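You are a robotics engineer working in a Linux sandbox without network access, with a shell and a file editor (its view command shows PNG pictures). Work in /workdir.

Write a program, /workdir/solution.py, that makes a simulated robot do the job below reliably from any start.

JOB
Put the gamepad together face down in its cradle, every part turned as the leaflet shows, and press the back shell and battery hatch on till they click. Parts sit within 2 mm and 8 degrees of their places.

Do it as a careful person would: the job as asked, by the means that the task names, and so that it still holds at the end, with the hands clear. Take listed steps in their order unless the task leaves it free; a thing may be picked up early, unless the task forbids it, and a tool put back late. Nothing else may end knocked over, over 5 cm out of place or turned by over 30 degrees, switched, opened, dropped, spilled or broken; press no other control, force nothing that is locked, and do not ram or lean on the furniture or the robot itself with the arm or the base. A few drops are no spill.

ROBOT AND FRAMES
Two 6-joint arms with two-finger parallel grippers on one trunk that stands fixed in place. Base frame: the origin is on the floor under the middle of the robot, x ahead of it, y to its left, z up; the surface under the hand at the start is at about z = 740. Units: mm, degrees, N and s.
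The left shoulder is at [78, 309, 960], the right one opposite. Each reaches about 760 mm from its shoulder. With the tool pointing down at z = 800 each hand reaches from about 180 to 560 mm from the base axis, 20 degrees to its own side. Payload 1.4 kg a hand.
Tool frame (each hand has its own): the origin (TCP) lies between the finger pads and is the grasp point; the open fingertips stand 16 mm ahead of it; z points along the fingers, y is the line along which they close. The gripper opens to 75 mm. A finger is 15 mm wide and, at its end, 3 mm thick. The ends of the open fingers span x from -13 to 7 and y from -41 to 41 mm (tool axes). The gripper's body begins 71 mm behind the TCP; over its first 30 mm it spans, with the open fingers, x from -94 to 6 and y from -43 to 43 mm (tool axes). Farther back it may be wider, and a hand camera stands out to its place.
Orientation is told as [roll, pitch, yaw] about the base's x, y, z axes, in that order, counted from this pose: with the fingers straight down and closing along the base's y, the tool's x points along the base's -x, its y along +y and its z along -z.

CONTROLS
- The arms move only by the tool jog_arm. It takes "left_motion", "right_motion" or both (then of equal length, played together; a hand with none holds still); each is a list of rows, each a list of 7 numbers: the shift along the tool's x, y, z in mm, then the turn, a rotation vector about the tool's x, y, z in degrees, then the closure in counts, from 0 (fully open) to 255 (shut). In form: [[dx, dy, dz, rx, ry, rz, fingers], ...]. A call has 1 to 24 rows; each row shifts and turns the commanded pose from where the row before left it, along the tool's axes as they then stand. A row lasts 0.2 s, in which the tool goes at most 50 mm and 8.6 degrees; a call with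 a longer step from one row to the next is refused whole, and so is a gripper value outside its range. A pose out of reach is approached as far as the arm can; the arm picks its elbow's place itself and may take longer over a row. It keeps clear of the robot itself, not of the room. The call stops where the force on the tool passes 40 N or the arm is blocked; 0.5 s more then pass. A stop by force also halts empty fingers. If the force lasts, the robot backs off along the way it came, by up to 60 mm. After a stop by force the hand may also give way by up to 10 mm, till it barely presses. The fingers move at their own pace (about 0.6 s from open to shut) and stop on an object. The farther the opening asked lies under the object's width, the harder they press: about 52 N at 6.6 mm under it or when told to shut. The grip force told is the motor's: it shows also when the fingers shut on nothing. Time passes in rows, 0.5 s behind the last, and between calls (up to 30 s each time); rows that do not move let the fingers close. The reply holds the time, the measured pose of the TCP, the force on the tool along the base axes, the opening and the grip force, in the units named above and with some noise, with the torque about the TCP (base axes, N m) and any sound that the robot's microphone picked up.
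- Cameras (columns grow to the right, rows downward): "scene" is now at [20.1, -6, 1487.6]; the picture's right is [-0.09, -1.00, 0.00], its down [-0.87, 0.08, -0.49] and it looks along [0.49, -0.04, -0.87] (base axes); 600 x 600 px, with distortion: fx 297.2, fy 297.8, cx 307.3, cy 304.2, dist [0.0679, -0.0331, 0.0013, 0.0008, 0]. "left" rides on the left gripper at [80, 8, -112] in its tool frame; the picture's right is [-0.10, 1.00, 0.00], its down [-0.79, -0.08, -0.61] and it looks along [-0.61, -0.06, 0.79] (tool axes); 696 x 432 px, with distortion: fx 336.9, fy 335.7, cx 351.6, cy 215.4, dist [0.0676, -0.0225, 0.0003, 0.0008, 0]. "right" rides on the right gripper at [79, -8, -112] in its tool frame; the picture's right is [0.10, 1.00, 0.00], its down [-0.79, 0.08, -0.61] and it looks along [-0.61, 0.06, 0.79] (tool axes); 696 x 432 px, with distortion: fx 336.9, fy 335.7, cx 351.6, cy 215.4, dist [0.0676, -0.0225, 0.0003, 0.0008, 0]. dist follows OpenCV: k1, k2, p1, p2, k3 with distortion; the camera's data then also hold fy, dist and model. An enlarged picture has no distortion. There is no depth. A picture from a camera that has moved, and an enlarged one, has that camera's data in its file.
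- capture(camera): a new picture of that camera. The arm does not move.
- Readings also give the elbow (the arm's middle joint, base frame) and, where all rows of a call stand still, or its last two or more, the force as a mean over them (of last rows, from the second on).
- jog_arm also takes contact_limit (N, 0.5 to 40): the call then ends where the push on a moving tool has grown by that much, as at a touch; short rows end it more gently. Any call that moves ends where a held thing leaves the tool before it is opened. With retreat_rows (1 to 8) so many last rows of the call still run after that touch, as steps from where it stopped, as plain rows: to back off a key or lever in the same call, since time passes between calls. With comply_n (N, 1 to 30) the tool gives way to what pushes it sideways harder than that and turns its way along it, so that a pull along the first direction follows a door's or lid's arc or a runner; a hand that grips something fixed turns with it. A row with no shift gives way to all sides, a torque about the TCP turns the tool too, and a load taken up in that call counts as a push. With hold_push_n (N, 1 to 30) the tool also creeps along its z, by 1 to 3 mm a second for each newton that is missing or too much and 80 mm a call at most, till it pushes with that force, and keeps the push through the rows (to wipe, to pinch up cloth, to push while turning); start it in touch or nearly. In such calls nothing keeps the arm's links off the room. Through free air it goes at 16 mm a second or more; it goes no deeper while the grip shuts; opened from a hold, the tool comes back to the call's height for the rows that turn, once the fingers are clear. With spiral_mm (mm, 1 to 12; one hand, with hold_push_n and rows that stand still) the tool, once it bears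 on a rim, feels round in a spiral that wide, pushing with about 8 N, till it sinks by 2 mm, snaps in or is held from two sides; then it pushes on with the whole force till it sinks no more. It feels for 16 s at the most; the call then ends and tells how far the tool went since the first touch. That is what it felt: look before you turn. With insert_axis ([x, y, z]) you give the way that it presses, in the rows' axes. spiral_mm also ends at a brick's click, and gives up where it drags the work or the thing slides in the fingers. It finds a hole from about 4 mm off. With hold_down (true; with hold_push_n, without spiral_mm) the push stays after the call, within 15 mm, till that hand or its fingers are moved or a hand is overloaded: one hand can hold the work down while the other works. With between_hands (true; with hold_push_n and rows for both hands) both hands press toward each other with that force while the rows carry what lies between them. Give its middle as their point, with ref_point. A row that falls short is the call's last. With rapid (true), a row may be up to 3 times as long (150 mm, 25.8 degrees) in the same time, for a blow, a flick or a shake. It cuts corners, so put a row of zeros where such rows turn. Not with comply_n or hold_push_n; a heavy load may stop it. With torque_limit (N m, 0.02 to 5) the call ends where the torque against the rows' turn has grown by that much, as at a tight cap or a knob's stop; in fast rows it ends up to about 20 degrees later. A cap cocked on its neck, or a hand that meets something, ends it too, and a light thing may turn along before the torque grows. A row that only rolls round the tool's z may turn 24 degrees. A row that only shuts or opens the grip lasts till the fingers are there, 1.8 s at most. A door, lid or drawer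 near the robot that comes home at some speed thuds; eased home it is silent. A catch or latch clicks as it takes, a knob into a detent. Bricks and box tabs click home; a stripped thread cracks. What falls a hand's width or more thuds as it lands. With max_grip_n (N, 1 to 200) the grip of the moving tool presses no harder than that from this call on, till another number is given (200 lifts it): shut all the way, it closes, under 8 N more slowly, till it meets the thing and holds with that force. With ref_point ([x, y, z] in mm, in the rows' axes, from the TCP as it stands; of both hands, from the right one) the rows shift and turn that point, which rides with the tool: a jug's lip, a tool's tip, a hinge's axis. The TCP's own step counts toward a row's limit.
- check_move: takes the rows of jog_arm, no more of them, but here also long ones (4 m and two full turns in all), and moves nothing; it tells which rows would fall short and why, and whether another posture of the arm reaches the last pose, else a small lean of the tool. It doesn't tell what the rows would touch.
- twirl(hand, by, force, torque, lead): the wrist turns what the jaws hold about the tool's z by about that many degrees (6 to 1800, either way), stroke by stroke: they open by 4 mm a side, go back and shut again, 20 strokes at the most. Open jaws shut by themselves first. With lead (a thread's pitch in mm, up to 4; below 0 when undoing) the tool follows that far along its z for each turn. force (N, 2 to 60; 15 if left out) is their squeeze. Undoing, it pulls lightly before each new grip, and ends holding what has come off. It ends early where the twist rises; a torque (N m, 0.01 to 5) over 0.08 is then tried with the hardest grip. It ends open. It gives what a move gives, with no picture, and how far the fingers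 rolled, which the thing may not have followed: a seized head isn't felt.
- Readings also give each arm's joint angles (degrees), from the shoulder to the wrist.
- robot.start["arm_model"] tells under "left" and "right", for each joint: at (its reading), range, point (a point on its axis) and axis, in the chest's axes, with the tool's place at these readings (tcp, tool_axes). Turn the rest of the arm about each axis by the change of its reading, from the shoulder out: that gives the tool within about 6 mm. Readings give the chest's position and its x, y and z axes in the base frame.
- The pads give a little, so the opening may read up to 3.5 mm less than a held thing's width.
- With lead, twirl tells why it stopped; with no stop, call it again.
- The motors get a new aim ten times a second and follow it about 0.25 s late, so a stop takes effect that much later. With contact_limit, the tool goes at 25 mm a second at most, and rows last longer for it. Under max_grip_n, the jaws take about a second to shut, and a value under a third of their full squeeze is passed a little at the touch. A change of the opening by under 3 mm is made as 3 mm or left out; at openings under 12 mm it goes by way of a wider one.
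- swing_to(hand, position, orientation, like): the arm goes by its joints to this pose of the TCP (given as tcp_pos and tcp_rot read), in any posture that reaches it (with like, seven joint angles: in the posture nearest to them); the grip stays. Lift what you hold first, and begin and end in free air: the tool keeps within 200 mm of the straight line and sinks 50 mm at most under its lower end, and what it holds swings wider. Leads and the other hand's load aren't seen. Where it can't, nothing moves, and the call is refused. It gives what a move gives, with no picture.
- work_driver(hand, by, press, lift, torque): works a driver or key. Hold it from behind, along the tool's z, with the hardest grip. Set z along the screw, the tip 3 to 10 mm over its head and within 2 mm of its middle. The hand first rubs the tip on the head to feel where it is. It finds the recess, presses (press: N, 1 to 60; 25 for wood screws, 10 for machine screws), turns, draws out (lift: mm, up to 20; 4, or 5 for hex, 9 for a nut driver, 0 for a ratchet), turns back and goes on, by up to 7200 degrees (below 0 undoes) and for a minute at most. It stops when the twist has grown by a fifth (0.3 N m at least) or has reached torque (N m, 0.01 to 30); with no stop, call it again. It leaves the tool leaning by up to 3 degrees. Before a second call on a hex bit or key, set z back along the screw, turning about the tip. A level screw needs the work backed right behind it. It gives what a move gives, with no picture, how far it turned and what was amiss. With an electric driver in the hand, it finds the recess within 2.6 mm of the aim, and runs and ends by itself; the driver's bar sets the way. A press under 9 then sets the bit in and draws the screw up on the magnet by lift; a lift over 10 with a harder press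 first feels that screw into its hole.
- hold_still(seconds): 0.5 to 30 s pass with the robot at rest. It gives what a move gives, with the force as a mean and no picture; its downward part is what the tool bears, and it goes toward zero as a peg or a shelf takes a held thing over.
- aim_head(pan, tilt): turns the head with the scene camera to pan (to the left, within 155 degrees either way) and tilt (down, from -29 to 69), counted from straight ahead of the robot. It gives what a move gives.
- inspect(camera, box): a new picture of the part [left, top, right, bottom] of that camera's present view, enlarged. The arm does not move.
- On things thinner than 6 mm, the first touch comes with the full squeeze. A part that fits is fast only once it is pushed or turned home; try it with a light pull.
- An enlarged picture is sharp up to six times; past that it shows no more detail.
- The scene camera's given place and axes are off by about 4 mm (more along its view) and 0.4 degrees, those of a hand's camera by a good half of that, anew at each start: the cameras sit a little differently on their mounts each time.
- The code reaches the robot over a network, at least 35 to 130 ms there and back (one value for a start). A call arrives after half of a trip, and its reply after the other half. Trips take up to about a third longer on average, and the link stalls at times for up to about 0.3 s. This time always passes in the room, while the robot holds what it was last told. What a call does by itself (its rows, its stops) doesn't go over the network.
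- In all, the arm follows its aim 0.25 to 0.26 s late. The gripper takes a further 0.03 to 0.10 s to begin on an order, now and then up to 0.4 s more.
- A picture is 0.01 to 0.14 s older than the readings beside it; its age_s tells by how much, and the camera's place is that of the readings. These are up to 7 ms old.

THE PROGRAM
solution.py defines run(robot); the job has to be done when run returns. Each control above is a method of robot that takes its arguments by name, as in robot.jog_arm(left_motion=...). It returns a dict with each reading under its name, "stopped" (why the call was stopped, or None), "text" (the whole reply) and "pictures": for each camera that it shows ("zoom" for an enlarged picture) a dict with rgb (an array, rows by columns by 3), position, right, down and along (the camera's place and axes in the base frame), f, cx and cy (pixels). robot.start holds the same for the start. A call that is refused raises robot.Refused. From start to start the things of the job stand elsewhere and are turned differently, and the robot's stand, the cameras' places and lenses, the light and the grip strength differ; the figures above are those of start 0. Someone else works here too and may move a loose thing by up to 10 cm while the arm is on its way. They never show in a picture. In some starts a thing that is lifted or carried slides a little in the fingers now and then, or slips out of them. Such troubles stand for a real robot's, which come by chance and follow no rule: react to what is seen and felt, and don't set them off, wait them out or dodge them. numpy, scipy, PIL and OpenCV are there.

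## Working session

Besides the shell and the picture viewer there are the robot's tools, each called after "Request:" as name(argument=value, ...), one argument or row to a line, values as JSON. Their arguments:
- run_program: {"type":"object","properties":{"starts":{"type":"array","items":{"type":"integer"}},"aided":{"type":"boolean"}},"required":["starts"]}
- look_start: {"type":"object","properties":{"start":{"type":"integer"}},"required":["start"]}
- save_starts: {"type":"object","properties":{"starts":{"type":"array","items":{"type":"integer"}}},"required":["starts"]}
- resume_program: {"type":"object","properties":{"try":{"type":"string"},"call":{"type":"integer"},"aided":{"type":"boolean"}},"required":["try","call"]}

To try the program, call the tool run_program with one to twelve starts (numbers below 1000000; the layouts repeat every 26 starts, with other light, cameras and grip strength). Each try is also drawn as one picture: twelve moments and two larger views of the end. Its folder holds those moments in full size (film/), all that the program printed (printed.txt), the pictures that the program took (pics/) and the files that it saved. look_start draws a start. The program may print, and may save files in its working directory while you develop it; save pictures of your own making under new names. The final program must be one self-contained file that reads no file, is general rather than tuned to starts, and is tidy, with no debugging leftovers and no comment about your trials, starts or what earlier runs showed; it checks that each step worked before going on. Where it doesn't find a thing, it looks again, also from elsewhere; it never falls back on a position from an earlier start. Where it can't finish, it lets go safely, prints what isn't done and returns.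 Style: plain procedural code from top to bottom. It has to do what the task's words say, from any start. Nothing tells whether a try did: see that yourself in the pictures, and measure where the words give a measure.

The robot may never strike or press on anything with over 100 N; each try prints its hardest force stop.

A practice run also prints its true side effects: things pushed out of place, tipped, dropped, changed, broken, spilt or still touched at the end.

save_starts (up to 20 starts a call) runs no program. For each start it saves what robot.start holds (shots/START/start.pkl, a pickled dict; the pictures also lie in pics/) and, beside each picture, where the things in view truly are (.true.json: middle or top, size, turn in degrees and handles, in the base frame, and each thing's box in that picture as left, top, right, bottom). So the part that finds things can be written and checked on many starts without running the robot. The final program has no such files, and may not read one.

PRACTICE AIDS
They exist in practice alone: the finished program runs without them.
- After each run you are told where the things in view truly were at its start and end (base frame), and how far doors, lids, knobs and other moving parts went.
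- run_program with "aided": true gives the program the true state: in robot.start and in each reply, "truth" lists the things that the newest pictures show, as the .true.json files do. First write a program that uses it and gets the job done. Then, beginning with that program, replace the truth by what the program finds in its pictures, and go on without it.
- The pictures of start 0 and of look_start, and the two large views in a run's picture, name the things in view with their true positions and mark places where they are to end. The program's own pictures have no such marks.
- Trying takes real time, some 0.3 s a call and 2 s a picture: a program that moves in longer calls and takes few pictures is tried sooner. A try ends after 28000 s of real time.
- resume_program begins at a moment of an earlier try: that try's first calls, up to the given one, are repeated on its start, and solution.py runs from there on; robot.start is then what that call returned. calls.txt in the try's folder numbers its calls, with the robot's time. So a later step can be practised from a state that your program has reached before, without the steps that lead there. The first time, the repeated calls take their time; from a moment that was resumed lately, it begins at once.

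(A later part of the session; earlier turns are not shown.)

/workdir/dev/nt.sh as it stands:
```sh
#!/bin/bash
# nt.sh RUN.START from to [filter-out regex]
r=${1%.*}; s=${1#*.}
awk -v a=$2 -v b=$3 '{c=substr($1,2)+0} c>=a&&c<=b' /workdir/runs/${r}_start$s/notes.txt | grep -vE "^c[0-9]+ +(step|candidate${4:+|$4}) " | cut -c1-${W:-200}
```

View /workdir/pics/m.png

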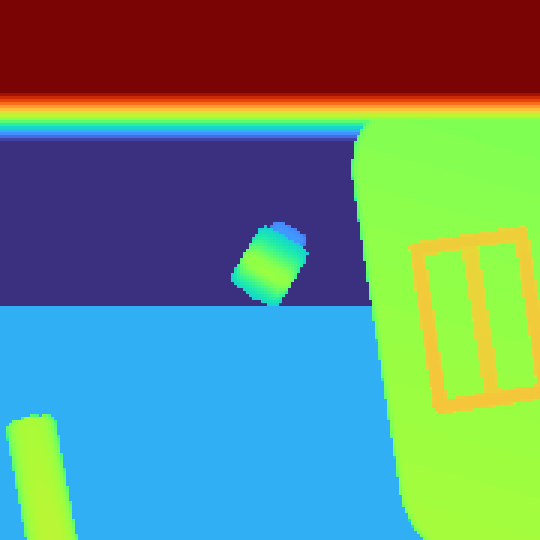

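```bash
cd /workdir/dev; W=200 ./nt.sh 034.1 246 345 'step|base|candidate|SEAT |held|observed|sink|dipped' | head -60; W=200 ./nt.sh 034.1 156 176 'step|base|candidate|SEAT |held|observed|sink|dipped' | head; W=200 ./nt.sh 034.8 94 113 'step|base|candidate|SEAT |held|observed|sink|dipped' | head
```

```text
c246 SEAT purple button #77 score=0.44 off=[0.35 -0.28 0 -0.05 -0.03 0.03] free=0.38 free_off=[-1.04 -1.71 4.32 -4.72 1.88 5.96]
c246 SEATED
c246 STEP menu button
c248   flat scores=[0.64] free=0.68 tilt=[-1.44 -4.07 0] dz=[0.52] chosen=746.10
c248 examine menu button #78 score=0.68 off=[0.11 -0.72 -0.01 -0.36 -0.49 -2.23] T=[243.61 182.94 746.1 0.01 0 151.81] up=[0 0 1]
c248 plan menu button right False cost=17.64 pick=9.25 lift=3.20 width=15.00 q=[65.6 67.36 49.94 57.96 61.65 -88.99] lean=[-30.01 0]
c253   flat scores=[0.37 0.11] free=0.40 tilt=[-1.01 -2.7 0] dz=[-0.7 9.29] chosen=746.11
c253 examine menu button #79 score=0.40 off=[-1.14 0.67 0.01 -0.01 -0.01 1.66] T=[242.47 183.61 746.11 0 0.01 153.48] up=[-0 0 1]
c253 plan menu button left True cost=10.06 pick=9.18 lift=2.99 width=9.00 q=[-20.64 15.08 147.02 18.97 89.68 -86.77] lean=[0.01 -0]
c259   flat scores=[0.45] free=0.47 tilt=[2.63 -1.23 0] dz=[-1.15] chosen=746.10
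c259 examine menu button #80 score=0.47 off=[0.99 -1.63 -0.01 0.01 0 0.18] T=[243.46 181.98 746.1 0.01 -0 153.66] up=[0 0 1]
c259 plan menu button right False cost=20.37 pick=11.45 lift=2.82 width=15.00 q=[63.86 68.99 47.88 60.52 56.6 -93.17] lean=[-35.01 0]
c265   flat scores=[0.11] free=0.41 tilt=[-0.43 -1.69 0] dz=[9.26] chosen=756.10
c265 examine menu button #81 score=0.41 off=[13.39 -4.42 10.04 0.43 1.68 0.36] T=[256.85 177.56 756.14 2.4 -0.06 154] up=[0.03 0.01 1]
c265 plan menu button left True cost=9.10 pick=8.22 lift=0.70 width=9.00 q=[-42.05 17.47 139.03 26.05 90.53 71.32] lean=[-0.35 -1.7]
c271 examine menu button #82 score=0.26 off=[-1.51 5.13 -0.89 3.71 -0.65 -0.93] T=[255.34 182.69 755.25 2.67 -5.24 153.05] up=[0.05 -0.06 1]
c271 plan menu button left True cost=4.33 pick=3.46 lift=0.70 width=9.00 q=[-42.05 17.47 139.03 26.05 90.53 71.32] lean=[-0.35 -1.7]
c281 before closing #83 off=[-1.85 -0.14 0.36 0.5 0.72 -2.05] gap=21.00
c282 closed 0.00 9.00 force=0.10
c285 TROUBLE the fingers did not close on the menu button
c290   flat scores=[0.53] free=0.51 tilt=[-5.45 -0.21 0] dz=[-7.22] chosen=746.80
c290 examine menu button #84 score=0.51 off=[-12.51 4.29 -9.34 -161.24 79.16 2.69] T=[244.34 181.85 746.8 -40.97 -175.26 -0.01] up=[0 0 -1]
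c290 TROUBLE no grasp reaches the menu button
c295   flat scores=[0.64] free=0.67 tilt=[0.03 -6.18 0] dz=[-0.69] chosen=746.10
c295 examine menu button #85 score=0.67 off=[-0.96 0.31 -0.7 160.07 -82.3 -0.04] T=[243.38 182.16 746.1 0.02 0.01 151.89] up=[0 0 1]
c295 plan menu button right False cost=18.01 pick=9.62 lift=3.20 width=15.00 q=[65.59 67.14 50.38 57.8 61.64 -89.11] lean=[-30.01 0.01]
c300   flat scores=[0.41 0.12] free=0.43 tilt=[0.29 0.07 -0] dz=[-0.77 9.21] chosen=746.11
c300 examine menu button #86 score=0.43 off=[-1.01 1.23 0.01 -0.01 -0.01 1.72] T=[242.37 183.39 746.11 0.01 0.02 153.61] up=[0 0 1]
c300 plan menu button left True cost=10.09 pick=9.21 lift=2.99 width=9.00 q=[-20.7 15.07 147.04 18.96 89.69 -86.96] lean=[0.02 0]
c306   flat scores=[0.46] free=0.46 tilt=[0.41 0.1 -0] dz=[-0.61] chosen=746.10
c306 examine menu button #87 score=0.46 off=[1.3 -1.6 -0.01 0.01 -0.01 -0.01] T=[243.67 181.79 746.1 -0 0 153.61] up=[-0 0 1]
c306 plan menu button right False cost=21.07 pick=12.68 lift=3.20 width=15.00 q=[65.54 68.05 48.55 59.73 61.61 -91.15] lean=[-30 0]
c312   flat scores=[0.29 0.1] free=0.39 tilt=[-0.77 -2.73 0] dz=[2.9 9.21] chosen=749.79
c312 examine menu button #88 score=0.39 off=[3.3 0.08 3.96 0.78 2.73 0.4] T=[246.97 181.86 750.06 3.91 -0.19 153.96] up=[0.05 0.01 1]
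c312 plan menu button left True cost=9.59 pick=8.71 lift=1.16 width=9.00 q=[-20.47 17 142.8 24.1 89.9 -87.1] lean=[0.51 2.79]
c318   flat scores=[0.61] free=0.63 tilt=[-5.41 4.05 0] dz=[-0.27] chosen=746.10
c318 examine menu button #89 score=0.63 off=[-3.5 0.42 -3.96 -0.77 -2.75 -0.4] T=[243.47 182.28 746.1 -0.02 -0.02 153.6] up=[-0 -0 1]
c318 plan menu button right False cost=28.95 pick=20.03 lift=2.81 width=15.00 q=[63.88 69.02 47.82 60.48 56.61 -93.08] lean=[-34.99 -0.02]
c324   flat scores=[0.11] free=0.40 tilt=[-0.33 -1.57 0] dz=[9.33] chosen=756.10
c324 examine menu button #90 score=0.40 off=[12.61 -4.63 9.9 0.32 1.58 0.43] T=[256.08 177.66 756 2.21 0.04 154.02] up=[0.03 0.01 1]
c324 TROUBLE no grasp of the menu button was settled on
c331   flat scores=[0.71] free=0.70 tilt=[5.31 -1.35 0] dz=[-5.37] chosen=746.10
c331 examine menu button #91 score=0.70 off=[-12.58 5.21 -9.9 -0.35 -1.55 -0.21] T=[243.51 182.87 746.1 0.02 0.02 153.82] up=[0 0 1]
c331 plan menu button left True cost=8.10 pick=7.21 lift=3.20 width=9.00 q=[-24.81 14.19 146.89 19.82 84.75 -91.27] lean=[-4.98 0.01]
c335   flat scores=[0.49] free=0.50 tilt=[3.06 -1.48 0] dz=[-1.57] chosen=746.11
c335 examine menu button #92 score=0.50 off=[0.17 -0.73 0.01 0.02 -0 0] T=[243.67 182.13 746.11 0.02 -0 153.83] up=[0 0 1]
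c335 plan menu button left True cost=7.70 pick=6.82 lift=3.20 width=9.00 q=[-24.98 14.27 146.77 19.88 84.73 -91.45] lean=[-5 0.01]
c156 SEAT green button #56 score=0.74 off=[-0.26 0.33 -0 0.04 0.05 -0.03] free=0.75 free_off=[-0.3 0.34 0.28 0.3 1.23 0.63]
c156 SEATED
c156 STEP red button
c159   flat scores=[0.59] free=0.60 tilt=[-0.21 -0.87 0] dz=[-0.75] chosen=747.05
c159 examine red button #57 score=0.60 off=[-0.2 -0.33 -0.01 0.14 -0.15 16.64] T=[243.29 116.97 747.05 0.01 0.01 5.59] up=[-0 0 1]
c159 plan red button left True cost=2.70 pick=1.49 lift=2.06 width=13.20 q=[-32.7 36.76 116.08 40.18 99.03 -39.85] lean=[15.01 0.01]
c162   flat scores=[0.58] free=0.59 tilt=[0.22 1.14 -0] dz=[-1.44] chosen=747.06
c162 examine red button #58 score=0.59 off=[-0.28 -0.27 0 -0.01 -0 1.29] T=[243.01 116.69 747.06 0 0.01 6.88] up=[-0 0 1]
c162 plan red button left True cost=2.36 pick=1.15 lift=2.06 width=13.20 q=[-32.49 36.52 116.53 39.79 99.25 -40.92] lean=[15.01 0]
c174 before closing #59 off=[1.3 -0.53 2.78 -0.03 -0.15 0.12] gap=23.80
c94 SEAT yellow button #40 score=0.58 off=[-0.31 0.04 -0 0 0.01 -0.06] free=0.54 free_off=[-0.39 2.42 4.47 -3.95 5.11 4.28]
c94 SEATED
c94 STEP green button
c96   flat scores=[0.61] free=0.70 tilt=[-0.3 -1.31 0] dz=[-1.74] chosen=747.06
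c96 examine green button #41 score=0.70 off=[-1.01 0.48 0.07 0.35 1.12 1.07] T=[245.4 184.75 747.13 0.31 1.3 0.64] up=[-0.02 0.01 1]
c96 plan green button left True cost=5.09 pick=2.50 lift=2.84 width=13.20 q=[-22.31 33.88 122.7 38.57 98 -23.5] lean=[16.3 0.31]
c99   flat scores=[0.63] free=0.74 tilt=[-0.14 -1.13 0] dz=[-1.42] chosen=747.06
c99 examine green button #42 score=0.74 off=[-0.46 0.03 -0.01 -0.13 -0.18 1.12] T=[244.94 184.78 747.12 0.16 1.13 1.77] up=[-0.02 0 1]
c99 plan green button left True cost=4.82 pick=2.23 lift=2.79 width=13.20 q=[-21.99 33.52 123.27 38.07 98.26 -24.26] lean=[16.13 0.18]
c112 before closing #43 off=[1.55 -0.24 3.12 -0.14 0.15 0.06] gap=20.00
```

```bash
cd /workdir; ls; wc -l src/*.py; cat dev/build.sh; cat src/j_plan.py
```

```text
dev
pics
runs
shots
solution.py
src
src_027
src_032
start0
    72 src/a_geometry.py
   309 src/b_arm.py
   119 src/c_shapes.py
    40 src/d1_hand.py
    41 src/d2_shell.py
   178 src/e_parts.py
   174 src/f_vision.py
   155 src/g_station.py
   100 src/h_map.py
   229 src/i_find.py
   127 src/j_plan.py
    46 src/k_move.py
   507 src/l_handle.py
    40 src/m_run.py
  2137 total
#!/bin/bash
# usage: build.sh [extra.py]  -> solution.py with development hook ; lib.py for offline use
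cd /workdir
(echo "import os; os.environ['OMP_NUM_THREADS']=os.environ['OPENBLAS_NUM_THREADS']='1'"; cat src/*.py $1 dev/hook.py) > solution.py
(cat src/*.py; echo "def note(*a,**k): pass") > dev/lib.py
python3 -c "import ast;ast.parse(open('solution.py').read())"
# ---------------------------------------------------------------- choosing grasps

HOVER, REGRASP = 30, 5
STAGING_AREAS = np.array([(390, 230), (370, 0), (390, -230)])


def clearance_maps(heights):
    return heights, widened(heights, 2), widened(heights, 6)


def gap_for(width, spare):
    return np.clip(width + spare, 13, 75)


def slant(tools):
    """The angle between the vertical and the camera's sight of the fingertips."""
    return np.degrees(np.arccos(np.clip(-tools[..., 2, :3] @ SIGHT, -1, 1)))


def effort(hand, tools, openings, slack, drop, maps):
    """How unwelcome each tool pose is, and how far it must rise to clear its surroundings. It may rise by
    `slack` along the part, and by `drop` more if the part is let go that much early."""
    size, tools = tools.shape[:-2], tools.reshape(-1, 4, 4)
    openings, slack = (np.broadcast_to(values, size).ravel() for values in (openings, slack))
    costs, lifts = np.full(len(tools), np.inf), np.zeros(len(tools))
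    k = np.nonzero(tools[:, 2, 2] < -0.55)[0]
    q = joints_for(hand, tools[k])
    room = np.minimum(leeway(q), leeway(joints_for(hand, raised(tools[k], HOVER + 4))))
    k, strain = k[room > 3], 5 * np.exp(-room[room > 3] / 10) + ((70 - q[room > 3, 2]).clip(0) / 20) ** 2
    lift = lift_needed(maps[2], tools[k], BODY_POINTS, openings[k]) + 3
    k, strain, lift = (values[lift < slack[k] + drop + 2] for values in (k, strain, lift))
    lift = np.maximum(lift_needed(maps[0], tools[k], TIP_POINTS, openings[k]) + 0.6, lift.clip(0))
    crowding = np.clip(lift_needed(maps[1], tools[k], TIP_POINTS, openings[k]) + 0.6 - lift, 0, 5)
    lean, excess = np.degrees(np.arccos(np.clip(-tools[k, 2, 2], -1, 1))), lift - slack[k] - drop
    costs[k] = ((lean / 35) ** 2 + (slant(tools[k]) / 50) ** 2 + strain + 0.25 * crowding + 0.12 * lift +
                0.2 * (lift - slack[k]).clip(0) + np.where(excess > 2, np.inf, 3 * excess.clip(0)))
    lifts[k] = np.minimum(lift, slack[k] + drop + 0.7)
    for T in (T for other, T in TRIED if other == hand):
        costs += 4 * (norm(tools[:, :3, 3] - T[:3, 3]) < 20) * ((tools[:, :3, :3] * T[:3, :3]).sum((1, 2)) > 2.85)
    return costs.reshape(size), lifts.reshape(size)


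def grasp_effort(hand, kind, poses, spare, drop, maps):
    """`effort` for each grasp of a part at a pose, or at each of several."""
    return effort(hand, poses[..., None, :, :] @ kind['grasps'], gap_for(kind['width'], spare), kind['slack'], drop, maps)


def held_effort(hand, poses, drop):
    """`effort` for the held part at each of these poses."""
    part = ARMS[hand]['held']
    tools = poses @ inv(part['in_hand'])
    return effort(hand, tools, gap_for(part['width'], 3.5), 0, drop, clearance_maps(obstacle_map()))


def poor_view(tools):
    return ((slant(tools) - 50).clip(0) / 5) ** 2


def seat_effort(hand, kind, seat, maps):
    """The effort of seating a part that is held with each grasp, turned whichever way is allowed."""
    costs, lifts = grasp_effort(hand, kind, seat, 3.5, kind['drop'], maps)
    costs += poor_view(seat @ kind['grasps'])
    best = np.take_along_axis(kind['twins'], costs[kind['twins']].argmin(0)[None], 0)[0]
    return costs[best], lifts[best]


def staging_poses(part, heights):
    """For each way a part can lie, free places on the mat near each arm, between them and near the part."""
    kind = part['kind']
    spots = carry(STATION['cradle'], level(np.mgrid[-104:175:10, -335:340:10].reshape(2, -1).T, MAT - PLATE))
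    uneven = widened(np.uint8(abs(heights - MAT) > 0.5), 3 if kind['model']['radius'] > 30 else 15)
    spots, poses = spots[height_at(uneven, spots) == 0], []
    for R in kind['lies']:
        skin = kind['skin'] @ R.T
        free = spots[height_at(uneven, spots[:, None] + skin[::1 if kind['model']['radius'] > 30 else 8]).max(1) == 0]
        if len(free):
            nearest = {norm(free[:, :2] - area).argmin() for area in [*STAGING_AREAS, part['pose'][:2, 3]]}
            poses += [frame(R, free[k] - [0, 0, skin[:, 2].min()]) for k in nearest]
    if not poses:
        raise Failure('there is no free place on the mat')
    return np.array(poses)


def stopovers(part, seat):
    """Poses in which a part can be put down to be gripped anew, the effort from each of them to its seat,
    and for each hand and grasp the least effort by way of them."""
    kind, maps = part['kind'], clearance_maps(obstacle_map(part, False))
    poses = staging_poses(part, maps[0])
    direct = {hand: seat_effort(hand, kind, seat, maps)[0] for hand in SIDE}
    takes, puts = {}, {}
    for hand in SIDE:
        costs = grasp_effort(hand, kind, poses, 6, 0, maps)[0]
        takes[hand] = functools.reduce(np.minimum, (costs[:, twin] for twin in kind['twins']))
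        turns_ = takes[hand].reshape(len(poses), -1, 72)
        puts[hand] = np.min([np.roll(turns_, k, 2) + 1.5 * abs(k) for k in range(-2, 3)], 0).reshape(len(poses), -1)
    onward = direct
    for _ in range(3):
        rests = REGRASP + np.min([(takes[hand] + kind['cost'] + onward[hand]).min(1) for hand in SIDE], 0)
        detour = {hand: (puts[hand] + rests[:, None]).min(0) for hand in SIDE}
        onward = {hand: np.minimum(direct[hand], detour[hand]) for hand in SIDE}
    return poses, rests, detour


def plan(part, seat, inertia):
    """The best way to pick a part up: the hand, the tool's pose, the part's width there, and the effort of
    seating it then (None if it has to be gripped anew first). `inertia` favours the arms' present postures."""
    kind, options = part['kind'], []
    here, there = clearance_maps(obstacle_map(part)), clearance_maps(obstacle_map(part, False))
    tools, picks = part['pose'] @ kind['grasps'], {}
    for hand in SIDE:
        roomy, tight = (grasp_effort(hand, kind, part['pose'], spare, 0, here) for spare in (6, 3.5))
        costs, lifts = np.where(roomy[0] < tight[0] + 4, roomy, (tight[0] + 4, tight[1]))
        way = np.nan_to_num(abs(joints_for(hand, tools) - ARMS[hand]['q']).max(1))
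        picks[hand] = costs + kind['cost'] + inertia * np.tanh(way / 40), lifts
        onward, higher = seat_effort(hand, kind, seat, there)
        options.append((picks[hand][0] + onward, np.maximum(lifts, np.minimum(higher, kind['slack'])), hand, True))
    if min(option[0].min() for option in options) > REGRASP + 4 + inertia:
        detour = stopovers(part, seat)[2]
        options += [(picks[hand][0] + detour[hand], picks[hand][1], hand, False) for hand in SIDE]
    costs, lifts, hand, direct = min(options, key=lambda option: option[0].min())
    k = costs.argmin()
    if np.isinf(costs[k]):
        raise Failure(f'no grasp reaches the {part["name"]}')
    note('plan', part['name'], hand, direct, cost=costs[k], pick=picks[hand][0][k], lift=lifts[k], width=kind['width'][k], q=joints_for(hand, tools[k]), lean=np.degrees(np.arcsin(tools[k][2, :2])))
    return hand, raised(tools[k], lifts[k]), kind['width'][k], costs[k] - picks[hand][0][k] if direct else None
```

```bash
cd /workdir; cat src/l_handle.py
```

```text
# ---------------------------------------------------------------- looking at parts with a hand's camera

def surroundings(part=None):
    """The models and poses of everything that may hide a part."""
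    bodies = [(FIXTURES, STATION['cradle']), (SHELL, STATION['shell'])]
    bodies += [(other['kind']['model'], STATION['shell'] @ other['pose']) for other in PLACED]
    return bodies + [(other['kind']['model'], other['pose']) for other in LOOSE if other is not part]


def forget(part):
    LOOSE[:] = [other for other in LOOSE if other is not part]


def give_up_on(part):
    MISTAKEN.append((part['name'], part['pose'][:3, 3]))
    if part['handled']:
        LOST.add(part['name'])
    forget(part)


def lookout(part, turn):
    """A hand, and a pose for it that gives its camera a steep view of a part."""
    point, radius = part['pose'][:3, 3], part['kind']['model']['radius']
    heights, options = widened(obstacle_map(part), 15) + 8, []
    for hand, pitch, farther in itertools.product(SIDE, range(-5, 50, 5), (0, 25, 50)):
        bearing = np.degrees(np.arctan2(point[1] - 300 * SIDE[hand], point[0] - 60))
        for share in (1, 0.5, 0):
            T = viewpoint(point, bearing + turn * share, pitch, 180 + 1.2 * radius + farther, 15 + radius / 14)
            q = joints_for(hand, T)
            if leeway(q) > 8:
                at_work = abs(PARKED[hand] - ARMS[hand]['q']).max() > 5
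                cost = pitch + farther / 3 + abs(turn) * (1 - share) - 12 * at_work - SIDE[hand] * point[1] / 15
                options.append((-cost - 3 * max(clearance(hand, T, heights)[0], 0), (hand, T)))
    if not options:
        raise Failure(f'the {part["name"]} is out of reach')
    return ranked(options)[0][1]


def look_at(robot, part, turn):
    """Bring a hand's camera over a part. Gives that hand."""
    hand, T = lookout(part, turn)
    visit(robot, hand, T, part)
    if ARMS[hand]['opening'] < 70:
        set_fingers(robot, hand, 75)
    return hand


def hand_views(robot):
    """Pictures of the work place from close by, as far as the hands reach."""
    views = []
    for point in work_place():
        try:
            hand = look_at(robot, dict(name='work place', kind=KINDS['back shell'], pose=at(*point)), 0)
            views.append(snap(robot, hand, point, 150))
        except Failure:
            recover(robot)
    return views


def grounded(part, T, view, score):
    """A part's size tells its distance and its tilt only roughly, so set it onto what bears it, on the line
    of sight on which it was last seen."""
    kind, point, sight = part['kind'], T[:3, 3], part['pose'][:3, 3] - part['eye']
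    ups = (kind['lies'][:, 2] @ kind['symmetries'][:, :3, :3]).reshape(-1, 3) @ T[:3, :3].T
    tilt = np.degrees(np.cross(ups[ups[:, 2].argmax()], [0, 0, 1]))
    floors = STATION['lowest'], widened(obstacle_map(part, False), 1), STATION['floor']

    def merit(result):
        aside = norm(np.cross(result[1][:3, 3] - part['eye'], sight)) / norm(sight)
        return result[0] * (1 - 0.01 * abs(result[1][2, 3] - point[2])) * (2 + np.exp(-0.5 * (aside / 4) ** 2))

    if norm(tilt) < 10:
        flats = [lying(kind, rotation(tilt) @ T[:3, :3], view, point, floor) for floor in floors]
        fits = [judge(kind, P, view, belief(2, 2, 0.1, 0.2, 0.2, 10), surroundings(part), (8, 4, 2.5))
                for P in {round(P[2, 3]): P for P in flats}.values()]
        flat_score, flat = max(fits, key=merit)
        note('  flat', scores=np.array([f[0] for f in fits]), free=score, tilt=tilt, dz=np.array([f[1][2, 3] - point[2] for f in fits]), chosen=flat[2, 3])
        if max(fit_[0] for fit_ in fits) > 0.88 * score:
            return flat
    low, high = (lying(kind, T[:3, :3], view, point, floor) for floor in floors[:2])
    return sorted([low, T, high], key=lambda P: P[2, 3])[1]


def examine(robot, hand, part, doubt, any_way_up=True):
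    """Find a loose part, up to `doubt` mm from where it is thought to be. Tells how clearly it was seen."""
    kind, point = part['kind'], part['pose'][:3, 3]
    view = snap(robot, hand, point, kind['model']['radius'] + doubt + 2)

    def best_with(rotations):
        poses = [part['pose']]
        for R in rotations:
            high, low = (lying(kind, R, view, point, STATION[floor]) for floor in ('floor', 'lowest'))
            poses += [high] + [low] * int(high[2, 3] - low[2, 3] > 4)
        return recognise(kind, view, poses, doubt, 3, surroundings(part))

    score, T = best_with(kind['lies'] if any_way_up else [])
    if any_way_up and score < 0.5 and kind['model']['radius'] < 27:
        other_score, P = best_with(kind['tumbled'])
        note('  tumbled', score=score, other=other_score)
        score, T = (other_score, P) if other_score > 1.1 * score else (score, T)
    if score > 0.3:
        T = grounded(part, T, view, score)
    score *= credit(part['name'], T, part['handled'] or part['name'] in LOST)
    note('examine', part['name'], view=view, items=[(kind['model'], T)], score=score, off=offset(T, part['pose']), T=T, up=T[2, :3])
    if score > 0.3:
        part.update(pose=T, eye=view['pose'][:3, 3])
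    return score


def find(robot, name, seat):
    """A loose part of this kind, seen from close by, or None. A doubtful one is taken only if no better one
    turns up."""
    doubtful = []
    for attempt in range(10):
        parts = [part for part in LOOSE if part['name'] == name]
        if parts:
            part = min(parts, key=lambda p: norm(p['pose'][:3, 3] - seat[:3, 3]) - 1000 * p['handled'])
            for turn in (0, 45):
                score = examine(robot, look_at(robot, part, turn), part, 14)
                if score > (0.3 if part['handled'] else 0.45):
                    return part
                if score > 0.3:
                    doubtful.append((score, dict(part)))
            give_up_on(part)
        if attempt > 2 and doubtful:
            LOOSE.append(ranked(doubtful)[0][1])
            return LOOSE[-1]
        if attempt % 3 == 0:
            survey(robot, head_views(robot), [other for other in KINDS if missing(other) > 0])
        else:
            survey(robot, (head_views if attempt % 3 == 1 else hand_views)(robot), [name], name in LOST)
    return None


def cross_turn(view, T, others):
    """By how much the direction pad's cross is turned from a pose that fits its disc."""
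    prior = belief(0.1, 0.1, 0.1, 0.2, 0.2, 3, axes=T[:3, :3])
    fits = [fit(CROSS, T @ at(yaw=yaw), [view], prior, others, (6, 3), gap=3) for yaw in range(-42, 48, 6)]
    P, support, _ = max(fits, key=lambda f: f[1])
    note('  cross', view=view, items=[(CROSS, P)], supports=np.array([f[1] for f in fits]), turn=rotvec((inv(T) @ P)[:3, :3])[2])
    return at(yaw=rotvec((inv(T) @ P)[:3, :3])[2] if support > 0.3 else 0)


def locate_held(view, hand, others=()):
    """Measure how the held part sits in the fingers. What the picture cannot tell is taken from how it was
    gripped, unless it has clearly slid. Tells whether the part was seen."""
    part, T = ARMS[hand]['held'], tool_pose(hand)
    if ARMS[hand]['opening'] < part['width'] - 5:
        raise Failure(f'the {part["name"]} slipped out of the fingers')
    kind, last = part['kind'], T @ part['in_hand']
    factor = reduction(kind['model'], pixels_per_mm(view, last[:3, 3]))
    small, pinch, reaches = reduced(view, factor), at(*carry(T, PINCH)), (2 * factor + 1, factor + 2, 2.5)
    firm, loose = (belief(*spreads, axes=T[:3, :3], pivot=pinch[:3, 3] - last[:3, 3])
                   for spreads in ((1.3, 0.5, 1.3, 0.8, 2, 0.8), (1.5, 0.6, 2, 1.5, 6, 1.5)))
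    starts = [last, slide(kind['model'], last, small, 1.5, others)[0]]
    score, P = ranked(judge(kind, P, view, firm, others, reaches, T @ part['gripped']) for P in starts)[0]
    turned = [pinch @ frame(rotation(angle * T[:3, 1])) @ inv(pinch) @ last for angle in (0, -10, 10, -22, 22)]
    results = ranked(judge(kind, slide(kind['model'], Q, small, 8, others)[0], small, loose, others) for Q in turned)
    free_score, Q = ranked(judge(kind, Q, view, loose, others, reaches) for _, Q in results[:2])[0]
    note('held', view=view, items=[(kind['model'], P), (kind['model'], Q)], score=score, off=offset(inv(T) @ P, part['gripped']), free=free_score, slid=offset(inv(T) @ Q, part['gripped']))
    if free_score > 1.4 * score + 0.05 and score < 0.7 * part['clarity']:
        score, P, part['gripped'] = free_score, Q, inv(T) @ Q
        note('SLID')
    if score > 0.2:
        turn = cross_turn(view, P, others) if part['name'] == 'direction pad' else at()
        part.update(in_hand=inv(T) @ P @ turn, gripped=part['gripped'] @ turn, clarity=score)
    return score > 0.2


def level_shell():
    """The front shell where it was last seen. It has some play in its cradle, but stays flat."""
    return shifted(STATION['cradle'], offset(STATION['shell'], STATION['cradle']) * [1, 1, 0, 0, 0, 1])


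def locate_base(view, doubt, others):
    """Refine the pose of the front shell, on the back shell once that is on."""
    model, local, hiding = SHELL, at(), [(part['kind']['model'], STATION['shell'] @ part['pose']) for part in PLACED]
    for k, part in enumerate(PLACED):
        if part['name'] == 'back shell':
            model, local, hiding = part['kind']['model'], part['pose'], hiding[k + 1:]
    expected, prior, others = level_shell() @ local, belief(1.5, 1.5, 1.2, 0.5, 0.5, 0.3), hiding + others
    scale = pixels_per_mm(view, expected[:3, 3])
    starts = [expected, slide(model, expected, view, 2 + 2 * doubt, others, max(1, round(scale / 3)))[0]]
    fits = [fit(model, T, [view], prior, others, (max(0.8 * scale, 4), 4, 2.5), expected) for T in starts]
    T, support, _ = max(fits, key=lambda f: f[1])
    note('base', view=view, items=[(model, T)], support=support, off=offset(T, expected), total=offset(T @ inv(local), STATION['cradle']))
    if support > 0.25:
        STATION['shell'] = T @ inv(local)


# ---------------------------------------------------------------- picking and placing

def held_pose(hand):
    return tool_pose(hand) @ ARMS[hand]['held']['in_hand']


def widest_gap(grasp, width, heights):
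    """How far to open the fingers for a grasp: as wide as leaves them well clear of everything."""
    for spare, margin in ((12, 2), (9, 2), (6, 0)):
        if lift_needed(widened(heights, margin), grasp, TIP_POINTS, gap_for(width, spare))[0] < 0:
            return gap_for(width, spare)
    return gap_for(width, 4.5)


def pick(robot, part, seat):
    """Grip a part and lift it. Gives the hand, and the effort planned for seating the part as it is held, if
    that can be done."""
    kind = part['kind']
    for look in range(5):
        hand, grasp, width, planned = plan(part, seat, 0.8 + 0.8 * look ** 2)
        change = offset(raised(grasp, HOVER), tool_pose(hand))
        if look and norm(change[:3]) < 10 and norm(change[3:]) < 17:
            break
        visit(robot, hand, raised(grasp, HOVER), part)
        set_fingers(robot, hand, 75)
        if examine(robot, hand, part, 5, False) < 0.2:
            raise Failure(f'the {part["name"]} is not where it was')
    else:
        raise Failure(f'no grasp of the {part["name"]} was settled on')
    arm, weights = ARMS[hand], np.array([0.4, 0.4, 0.4, 0.05, 0.05, 0.05])
    TRIED.append((hand, grasp))
    set_fingers(robot, hand, widest_gap(grasp, width, obstacle_map(part)))
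    glide(robot, hand, [raised(grasp, 20), raised(grasp, 14)], 6, learn=True)
    line_up(robot, hand, raised(grasp, 14), PINCH, weights / 2, 2)
    glide(robot, hand, [on_arc(hand, grasp, 2.5)], 4, learn=True)
    for _ in range(3):
        angle = line_up(robot, hand, grasp, PINCH, weights, 2)
        if angle < 0.15:
            break
        dip(robot, hand, angle)
    view = snap(robot, hand, part['pose'][:3, 3], kind['model']['radius'] + 5)
    note('before closing', view=view, items=[(kind['model'], part['pose'])], off=offset(tool_pose(hand), grasp), gap=arm['opening'])
    if (tool_pose(hand) - grasp)[2, 3] > 2.5:
        raise Failure(f'the fingers met something on their way to the {part["name"]}')
    nominal, actual = inv(grasp) @ part['pose'], inv(tool_pose(hand)) @ part['pose']
    gripped = shifted(nominal, offset(actual, nominal) * [1, 0, 1, 0, 1, 0])
    set_fingers(robot, hand, 0, max_grip_n=kind['force'])
    note('closed', arm['opening'], width, force=arm['reply'][hand + '_grip_force'])
    part.update(in_hand=gripped, gripped=gripped, width=width, clarity=1)
    if not width - 4.5 < arm['opening'] < width + 2.5:
        part['misses'] += arm['opening'] < 3
        let_go(robot, hand, part)
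        if part['misses'] > 1:
            give_up_on(part)
        raise Failure(f'the fingers did not close on the {part["name"]}')
    forget(part)
    arm['held'], part['handled'] = part, True
    rise(robot, hand, HOVER)
    return hand, planned if check_held(robot, hand) else None


def check_held(robot, hand):
    radius = ARMS[hand]['held']['kind']['model']['radius']
    return locate_held(snap(robot, hand, held_pose(hand)[:3, 3], radius + 8), hand)


def let_go(robot, hand, part):
    """Open the fingers just enough, and take them straight up."""
    arm = ARMS[hand]
    if arm['held']:
        part['pose'], arm['held'] = held_pose(hand), None
        LOOSE.append(part)
    set_fingers(robot, hand, gap_for(max(part['width'], arm['opening']), 3.5), rows=2)
    rise(robot, hand, HOVER)
    set_fingers(robot, hand, 75)


def sink(robot, hand, level_of, lift):
    """Lower the held part straight down till it is `lift` over a pose, or will go no further."""
    for _ in range(3):
        way = held_pose(hand)[2, 3] - level_of[2, 3] - lift
        note('  sink', way)
        if way < 0.7:
            return
        glide(robot, hand, [raised(tool_pose(hand), -min(way, 12))], 2.5)


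def put_down(robot, hand, seat):
    """Lay the held part on the mat so that it can be gripped better."""
    part, tilts = ARMS[hand]['held'], np.array([-10, -5, 0, 5, 10])
    poses, rests, _ = stopovers(part, seat)
    poses = poses[:, None, None] @ part['kind']['symmetries'][:, None] @ frame(rotation(np.outer(tilts, part['in_hand'][1, :3])))
    costs, lifts = held_effort(hand, poses, 12)
    costs += rests.clip(0, 100)[:, None, None] + 0.3 * abs(tilts) + 0.2 * lifts
    k = np.unravel_index(costs.argmin(), costs.shape)
    if np.isinf(costs[k]):
        raise Failure(f'there is no place to put the {part["name"]} down')
    pose, lift = poses[k], max(lifts[k], MAT + 0.3 - carry(poses[k], part['kind']['skin'])[:, 2].min())
    note('put down', cost=costs[k], pose=pose, lift=lift, tilt=tilts[k[2]])
    visit(robot, hand, raised(pose, lift + 12) @ inv(part['in_hand']))
    check_held(robot, hand)
    sink(robot, hand, pose, lift)
    let_go(robot, hand, part)


def observe(robot, hand, seat, doubt):
    """Measure the held part and the shell in one picture. Tells whether both were seen."""
    model, T = ARMS[hand]['held']['kind']['model'], held_pose(hand)
    view = snap(robot, hand, [T[:3, 3], (STATION['shell'] @ seat)[:3, 3]], max(model['radius'] + 6, 22))
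    locate_base(view, doubt, [(model, T)])
    seen = locate_held(view, hand, surroundings()[1:])
    note('observed', offset(held_pose(hand), STATION['shell'] @ seat))
    return seen


def insert(robot, hand, seat, planned):
    """Lower the held part into its place, given in the shell's frame, and let it go. Tells whether it went in.
    A part that sits in the fingers much worse than planned is not tried."""
    part = ARMS[hand]['held']
    kind, entry = part['kind'], part['kind']['entry']
    seats = seat @ kind['symmetries']
    tools = STATION['shell'] @ seats @ inv(part['in_hand'])
    costs, lifts = held_effort(hand, STATION['shell'] @ seats, kind['drop'] + 2)
    costs += poor_view(tools)
    k = costs.argmin()
    note('insert', part['name'], cost=costs[k], lift=lifts[k], q=joints_for(hand, tools[k]), slant=slant(tools[k]))
    TRIED.extend((hand, T) for T in (tools if np.isinf(costs[k]) else [tools[k]]))
    if costs[k] > planned + 6:
        return False
    seat, lift, lever = seats[k], lifts[k], np.radians(kind['lever'])
    ahead = tools[k, :2, :3] @ SIGHT / norm(tools[k, :2, :3] @ SIGHT)
    weights = np.array([1, 1, 1, 0.1 + lever / 3, 0.1 + lever / 3, 0.02 + lever])
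    tip = inv(seat)[:3, :3] @ [0, 0, kind['skin'][:, 2].min()]

    def goal(height):
        return at(*aside, height) @ STATION['shell'] @ seat @ inv(part['in_hand'])

    def has_turned():
        return norm(offset(goal(0), tools[k])[3:]) > 12

    aside = 0, 0
    visit(robot, hand, goal(entry + 12))
    if not observe(robot, hand, seat, 2) or has_turned():
        return False
    for aside in np.array([(0, 0), (0, 0), (1.2, 0), (-1.2, 0), (0, 1), (0, -1)]) @ [ahead, ahead[::-1] * [-1, 1]]:
        glide(robot, hand, [goal(entry + 8), on_arc(hand, goal(entry), 4.5)], 4, learn=True)
        for _ in range(2):
            observe(robot, hand, seat, 0.7)
            if has_turned():
                return False
            angle = line_up(robot, hand, goal(entry), carry(part['in_hand'], tip), weights)
        dip(robot, hand, angle + 0.2)
        note('dipped', offset(held_pose(hand), STATION['shell'] @ seat))
        sink(robot, hand, STATION['shell'] @ seat, lift)
        observe(robot, hand, seat, 0.7)
        height = (held_pose(hand) - STATION['shell'] @ seat)[2, 3]
        if height < max(lift + 1.5, entry - 3, kind['proud'] + 1):
            let_go(robot, hand, part)
            return True
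        note('BLOCKED')
        rise(robot, hand, 10)
        if height > max(entry, lift) + 3.5:
            break
    return False


def check_seat(robot, hand, part, seat):
    """Whether a part that was let go lies in its place."""
    kind = part['kind']
    view = snap(robot, hand, (STATION['shell'] @ seat)[:3, 3], max(kind['model']['radius'] + 8, 22))
    locate_base(view, 1, [(kind['model'], STATION['shell'] @ seat)])
    place = min(STATION['shell'] @ seat @ kind['symmetries'], key=lambda P: norm(offset(P, part['pose'])[3:]))
    others, prior = surroundings(part), belief(1, 1, 0.1, 0.5, 0.5, 3)
    score, T = recognise(kind, view, [place, raised(place, 4)], 6, 1, others)
    levelled = frame(place[:3, :3], on_level(view, project(view, T[:3, 3]), place[2, 3])[0])
    fits = [judge(kind, P, view, prior, others, reaches, place) for P in (place, levelled) for reaches in ((10, 5, 2.5), (4, 2.5))]
    home_score, P = ranked(fits)[0]
    note('SEAT', part['name'], view=view, items=[(kind['model'], P)], score=home_score, off=offset(P, place), free=score, free_off=offset(T, place))
    part['pose'] = T
    return home_score > max(0.72 * score, 0.2) and norm(offset(P, place)[:3]) < 1.3


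def is_seated(robot, hand, part, seat):
    """Check a part from where the hand is. A doubt is settled from two other sides, which have to agree."""
    def from_side(turn):
        return check_seat(robot, look_at(robot, dict(part, pose=STATION['shell'] @ seat), turn), part, seat)

    return check_seat(robot, hand, part, seat) or all(from_side(turn) for turn in (-40, 40))


def press(robot, point):
    """Press straight down on a point with shut fingertips till something snaps in. Tells whether it did."""
    leaning = np.array([tool(point, yaw, pitch) for yaw in range(-180, 180, 15) for pitch in range(-30, 35, 5)])
    tools, maps = leaning @ at(-1.5, 0, -16), clearance_maps(obstacle_map())
    efforts = {hand: effort(hand, tools, 0, 3, 0, maps) for hand in SIDE}
    hand = min(SIDE, key=lambda hand: efforts[hand][0].min())
    arm, k = ARMS[hand], efforts[hand][0].argmin()
    if np.isinf(efforts[hand][0][k]):
        return False
    T = raised(tools[k], efforts[hand][1][k])
    note('press', hand, cost=efforts[hand][0][k], lift=efforts[hand][1][k], q=joints_for(hand, T), lean=np.degrees(np.arcsin(T[2, :2])))
    visit(robot, hand, raised(T, 25))
    set_fingers(robot, hand, 0, max_grip_n=15)
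    glide(robot, hand, [raised(T, 10)], 5)
    line_up(robot, hand, raised(T, 10), PINCH, np.array([0.4, 0.4, 0.4, 0.05, 0.05, 0.05]), 2)
    glide(robot, hand, [raised(T, -1)], 3)
    checkpoint('touch')
    for force in (20, 25, 30):
        if not snapped():
            down = -read_pose(arm['reply'], hand)[2, :3]
            command(robot, hand, [inverse(hand, arm['aim'])] * 20, hold_push_n=force, insert_axis=down.tolist())
            note('pushed', force, tool=tool_pose(hand))
            arm['astray'] = True
    if not steer(robot, hand, way_up(hand, HOVER)[-1]):
        rise(robot, hand, 110)
    note('risen', tool=tool_pose(hand))
    set_fingers(robot, hand, 75)
    return snapped()


def snapped():
    """Whether the last that was heard of a catch in this step was its snapping in."""
    return next(('snap' in sound for sound in SOUNDS[::-1] if 'snap' in sound or 'pop' in sound), False)


def recover(robot):
    """After a mishap: raise the hands, and note where a part that has slipped out should lie."""
    for hand, arm in ARMS.items():
        part = arm['held']
        if arm['astray']:
            steer(robot, hand, arm['motors'])
        if part:
            set_fingers(robot, hand, 0, rows=4)
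        if part and arm['opening'] < part['width'] - 5:
            part['pose'], arm['held'] = held_pose(hand), None
            part['pose'][2, 3] += lift_needed(obstacle_map(), part['pose'], part['kind']['skin'])[0]
            LOOSE.append(part)
        if tool_pose(hand)[2, 3] < PLATE + 70:
            with contextlib.suppress(Failure):
                rise(robot, hand, HOVER)
        if not arm['held']:
            set_fingers(robot, hand, 75)


def holding():
    return [hand for hand in SIDE if ARMS[hand]['held']]


def seat_part(robot, part, seat):
    """Pick a part up and put it into its place. Tells whether it is there."""
    hand, planned = pick(robot, part, STATION['shell'] @ seat)
    if planned is None or not insert(robot, hand, seat, planned):
        return False
    if part['kind']['crown']:
        checkpoint('lying' + part['name'][:4])
        return press(robot, carry(STATION['shell'] @ seat, part['kind']['crown']))
    return is_seated(robot, hand, part, seat)


def fit_part(robot, name, seat):
    """Find a part and put it into its place; where that goes wrong, begin again."""
    del TRIED[:], SOUNDS[:]
    for _ in range(14):
        STATION['shell'] = level_shell()
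        try:
            for hand in holding():
                put_down(robot, hand, STATION['shell'] @ seat)
            part = find(robot, name, STATION['shell'] @ seat)
            if not part:
                break
            done = seat_part(robot, part, seat)
            note('SEATED' if done else 'NOT DONE')
        except Failure as trouble:
            note('TROUBLE', trouble)
            recover(robot)
            done = KINDS[name]['crown'] and snapped() and not holding()
        if done:
            forget(part)
            PLACED.append(dict(part, pose=seat))
            return
    raise Failure(f'the {name} could not be fitted')


def review(robot, placed):
    """Look at a placed part again, since fitting its neighbours may have unseated it. If so, it is loose again."""
    part = dict(placed, pose=STATION['shell'] @ placed['pose'])
    PLACED[:] = [other for other in PLACED if other is not placed]
    LOOSE.append(part)
    try:
        seated = is_seated(robot, look_at(robot, part, 0), part, placed['pose'])
    except Failure:
        recover(robot)
        seated = True
    note('REVIEWED' if seated else 'UNSEATED', part['name'])
    if seated:
        forget(part)
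        PLACED.append(placed)


def pending(steps):
    return [(name, seat) for name, seat in steps if not any(np.allclose(part['pose'], seat) for part in PLACED)]


def fit_layer(robot, layer):
    for _ in range(3):
        for name, seat in pending(layer):
            checkpoint(str(len(PLACED)))
            note('STEP', name)
            fit_part(robot, name, seat)
        checkpoint('review' + str(len(PLACED)))
        for placed in PLACED[-len(layer):-1]:
            review(robot, placed)
        if not pending(layer):
            return
    raise Failure('the parts do not stay in their places')
```

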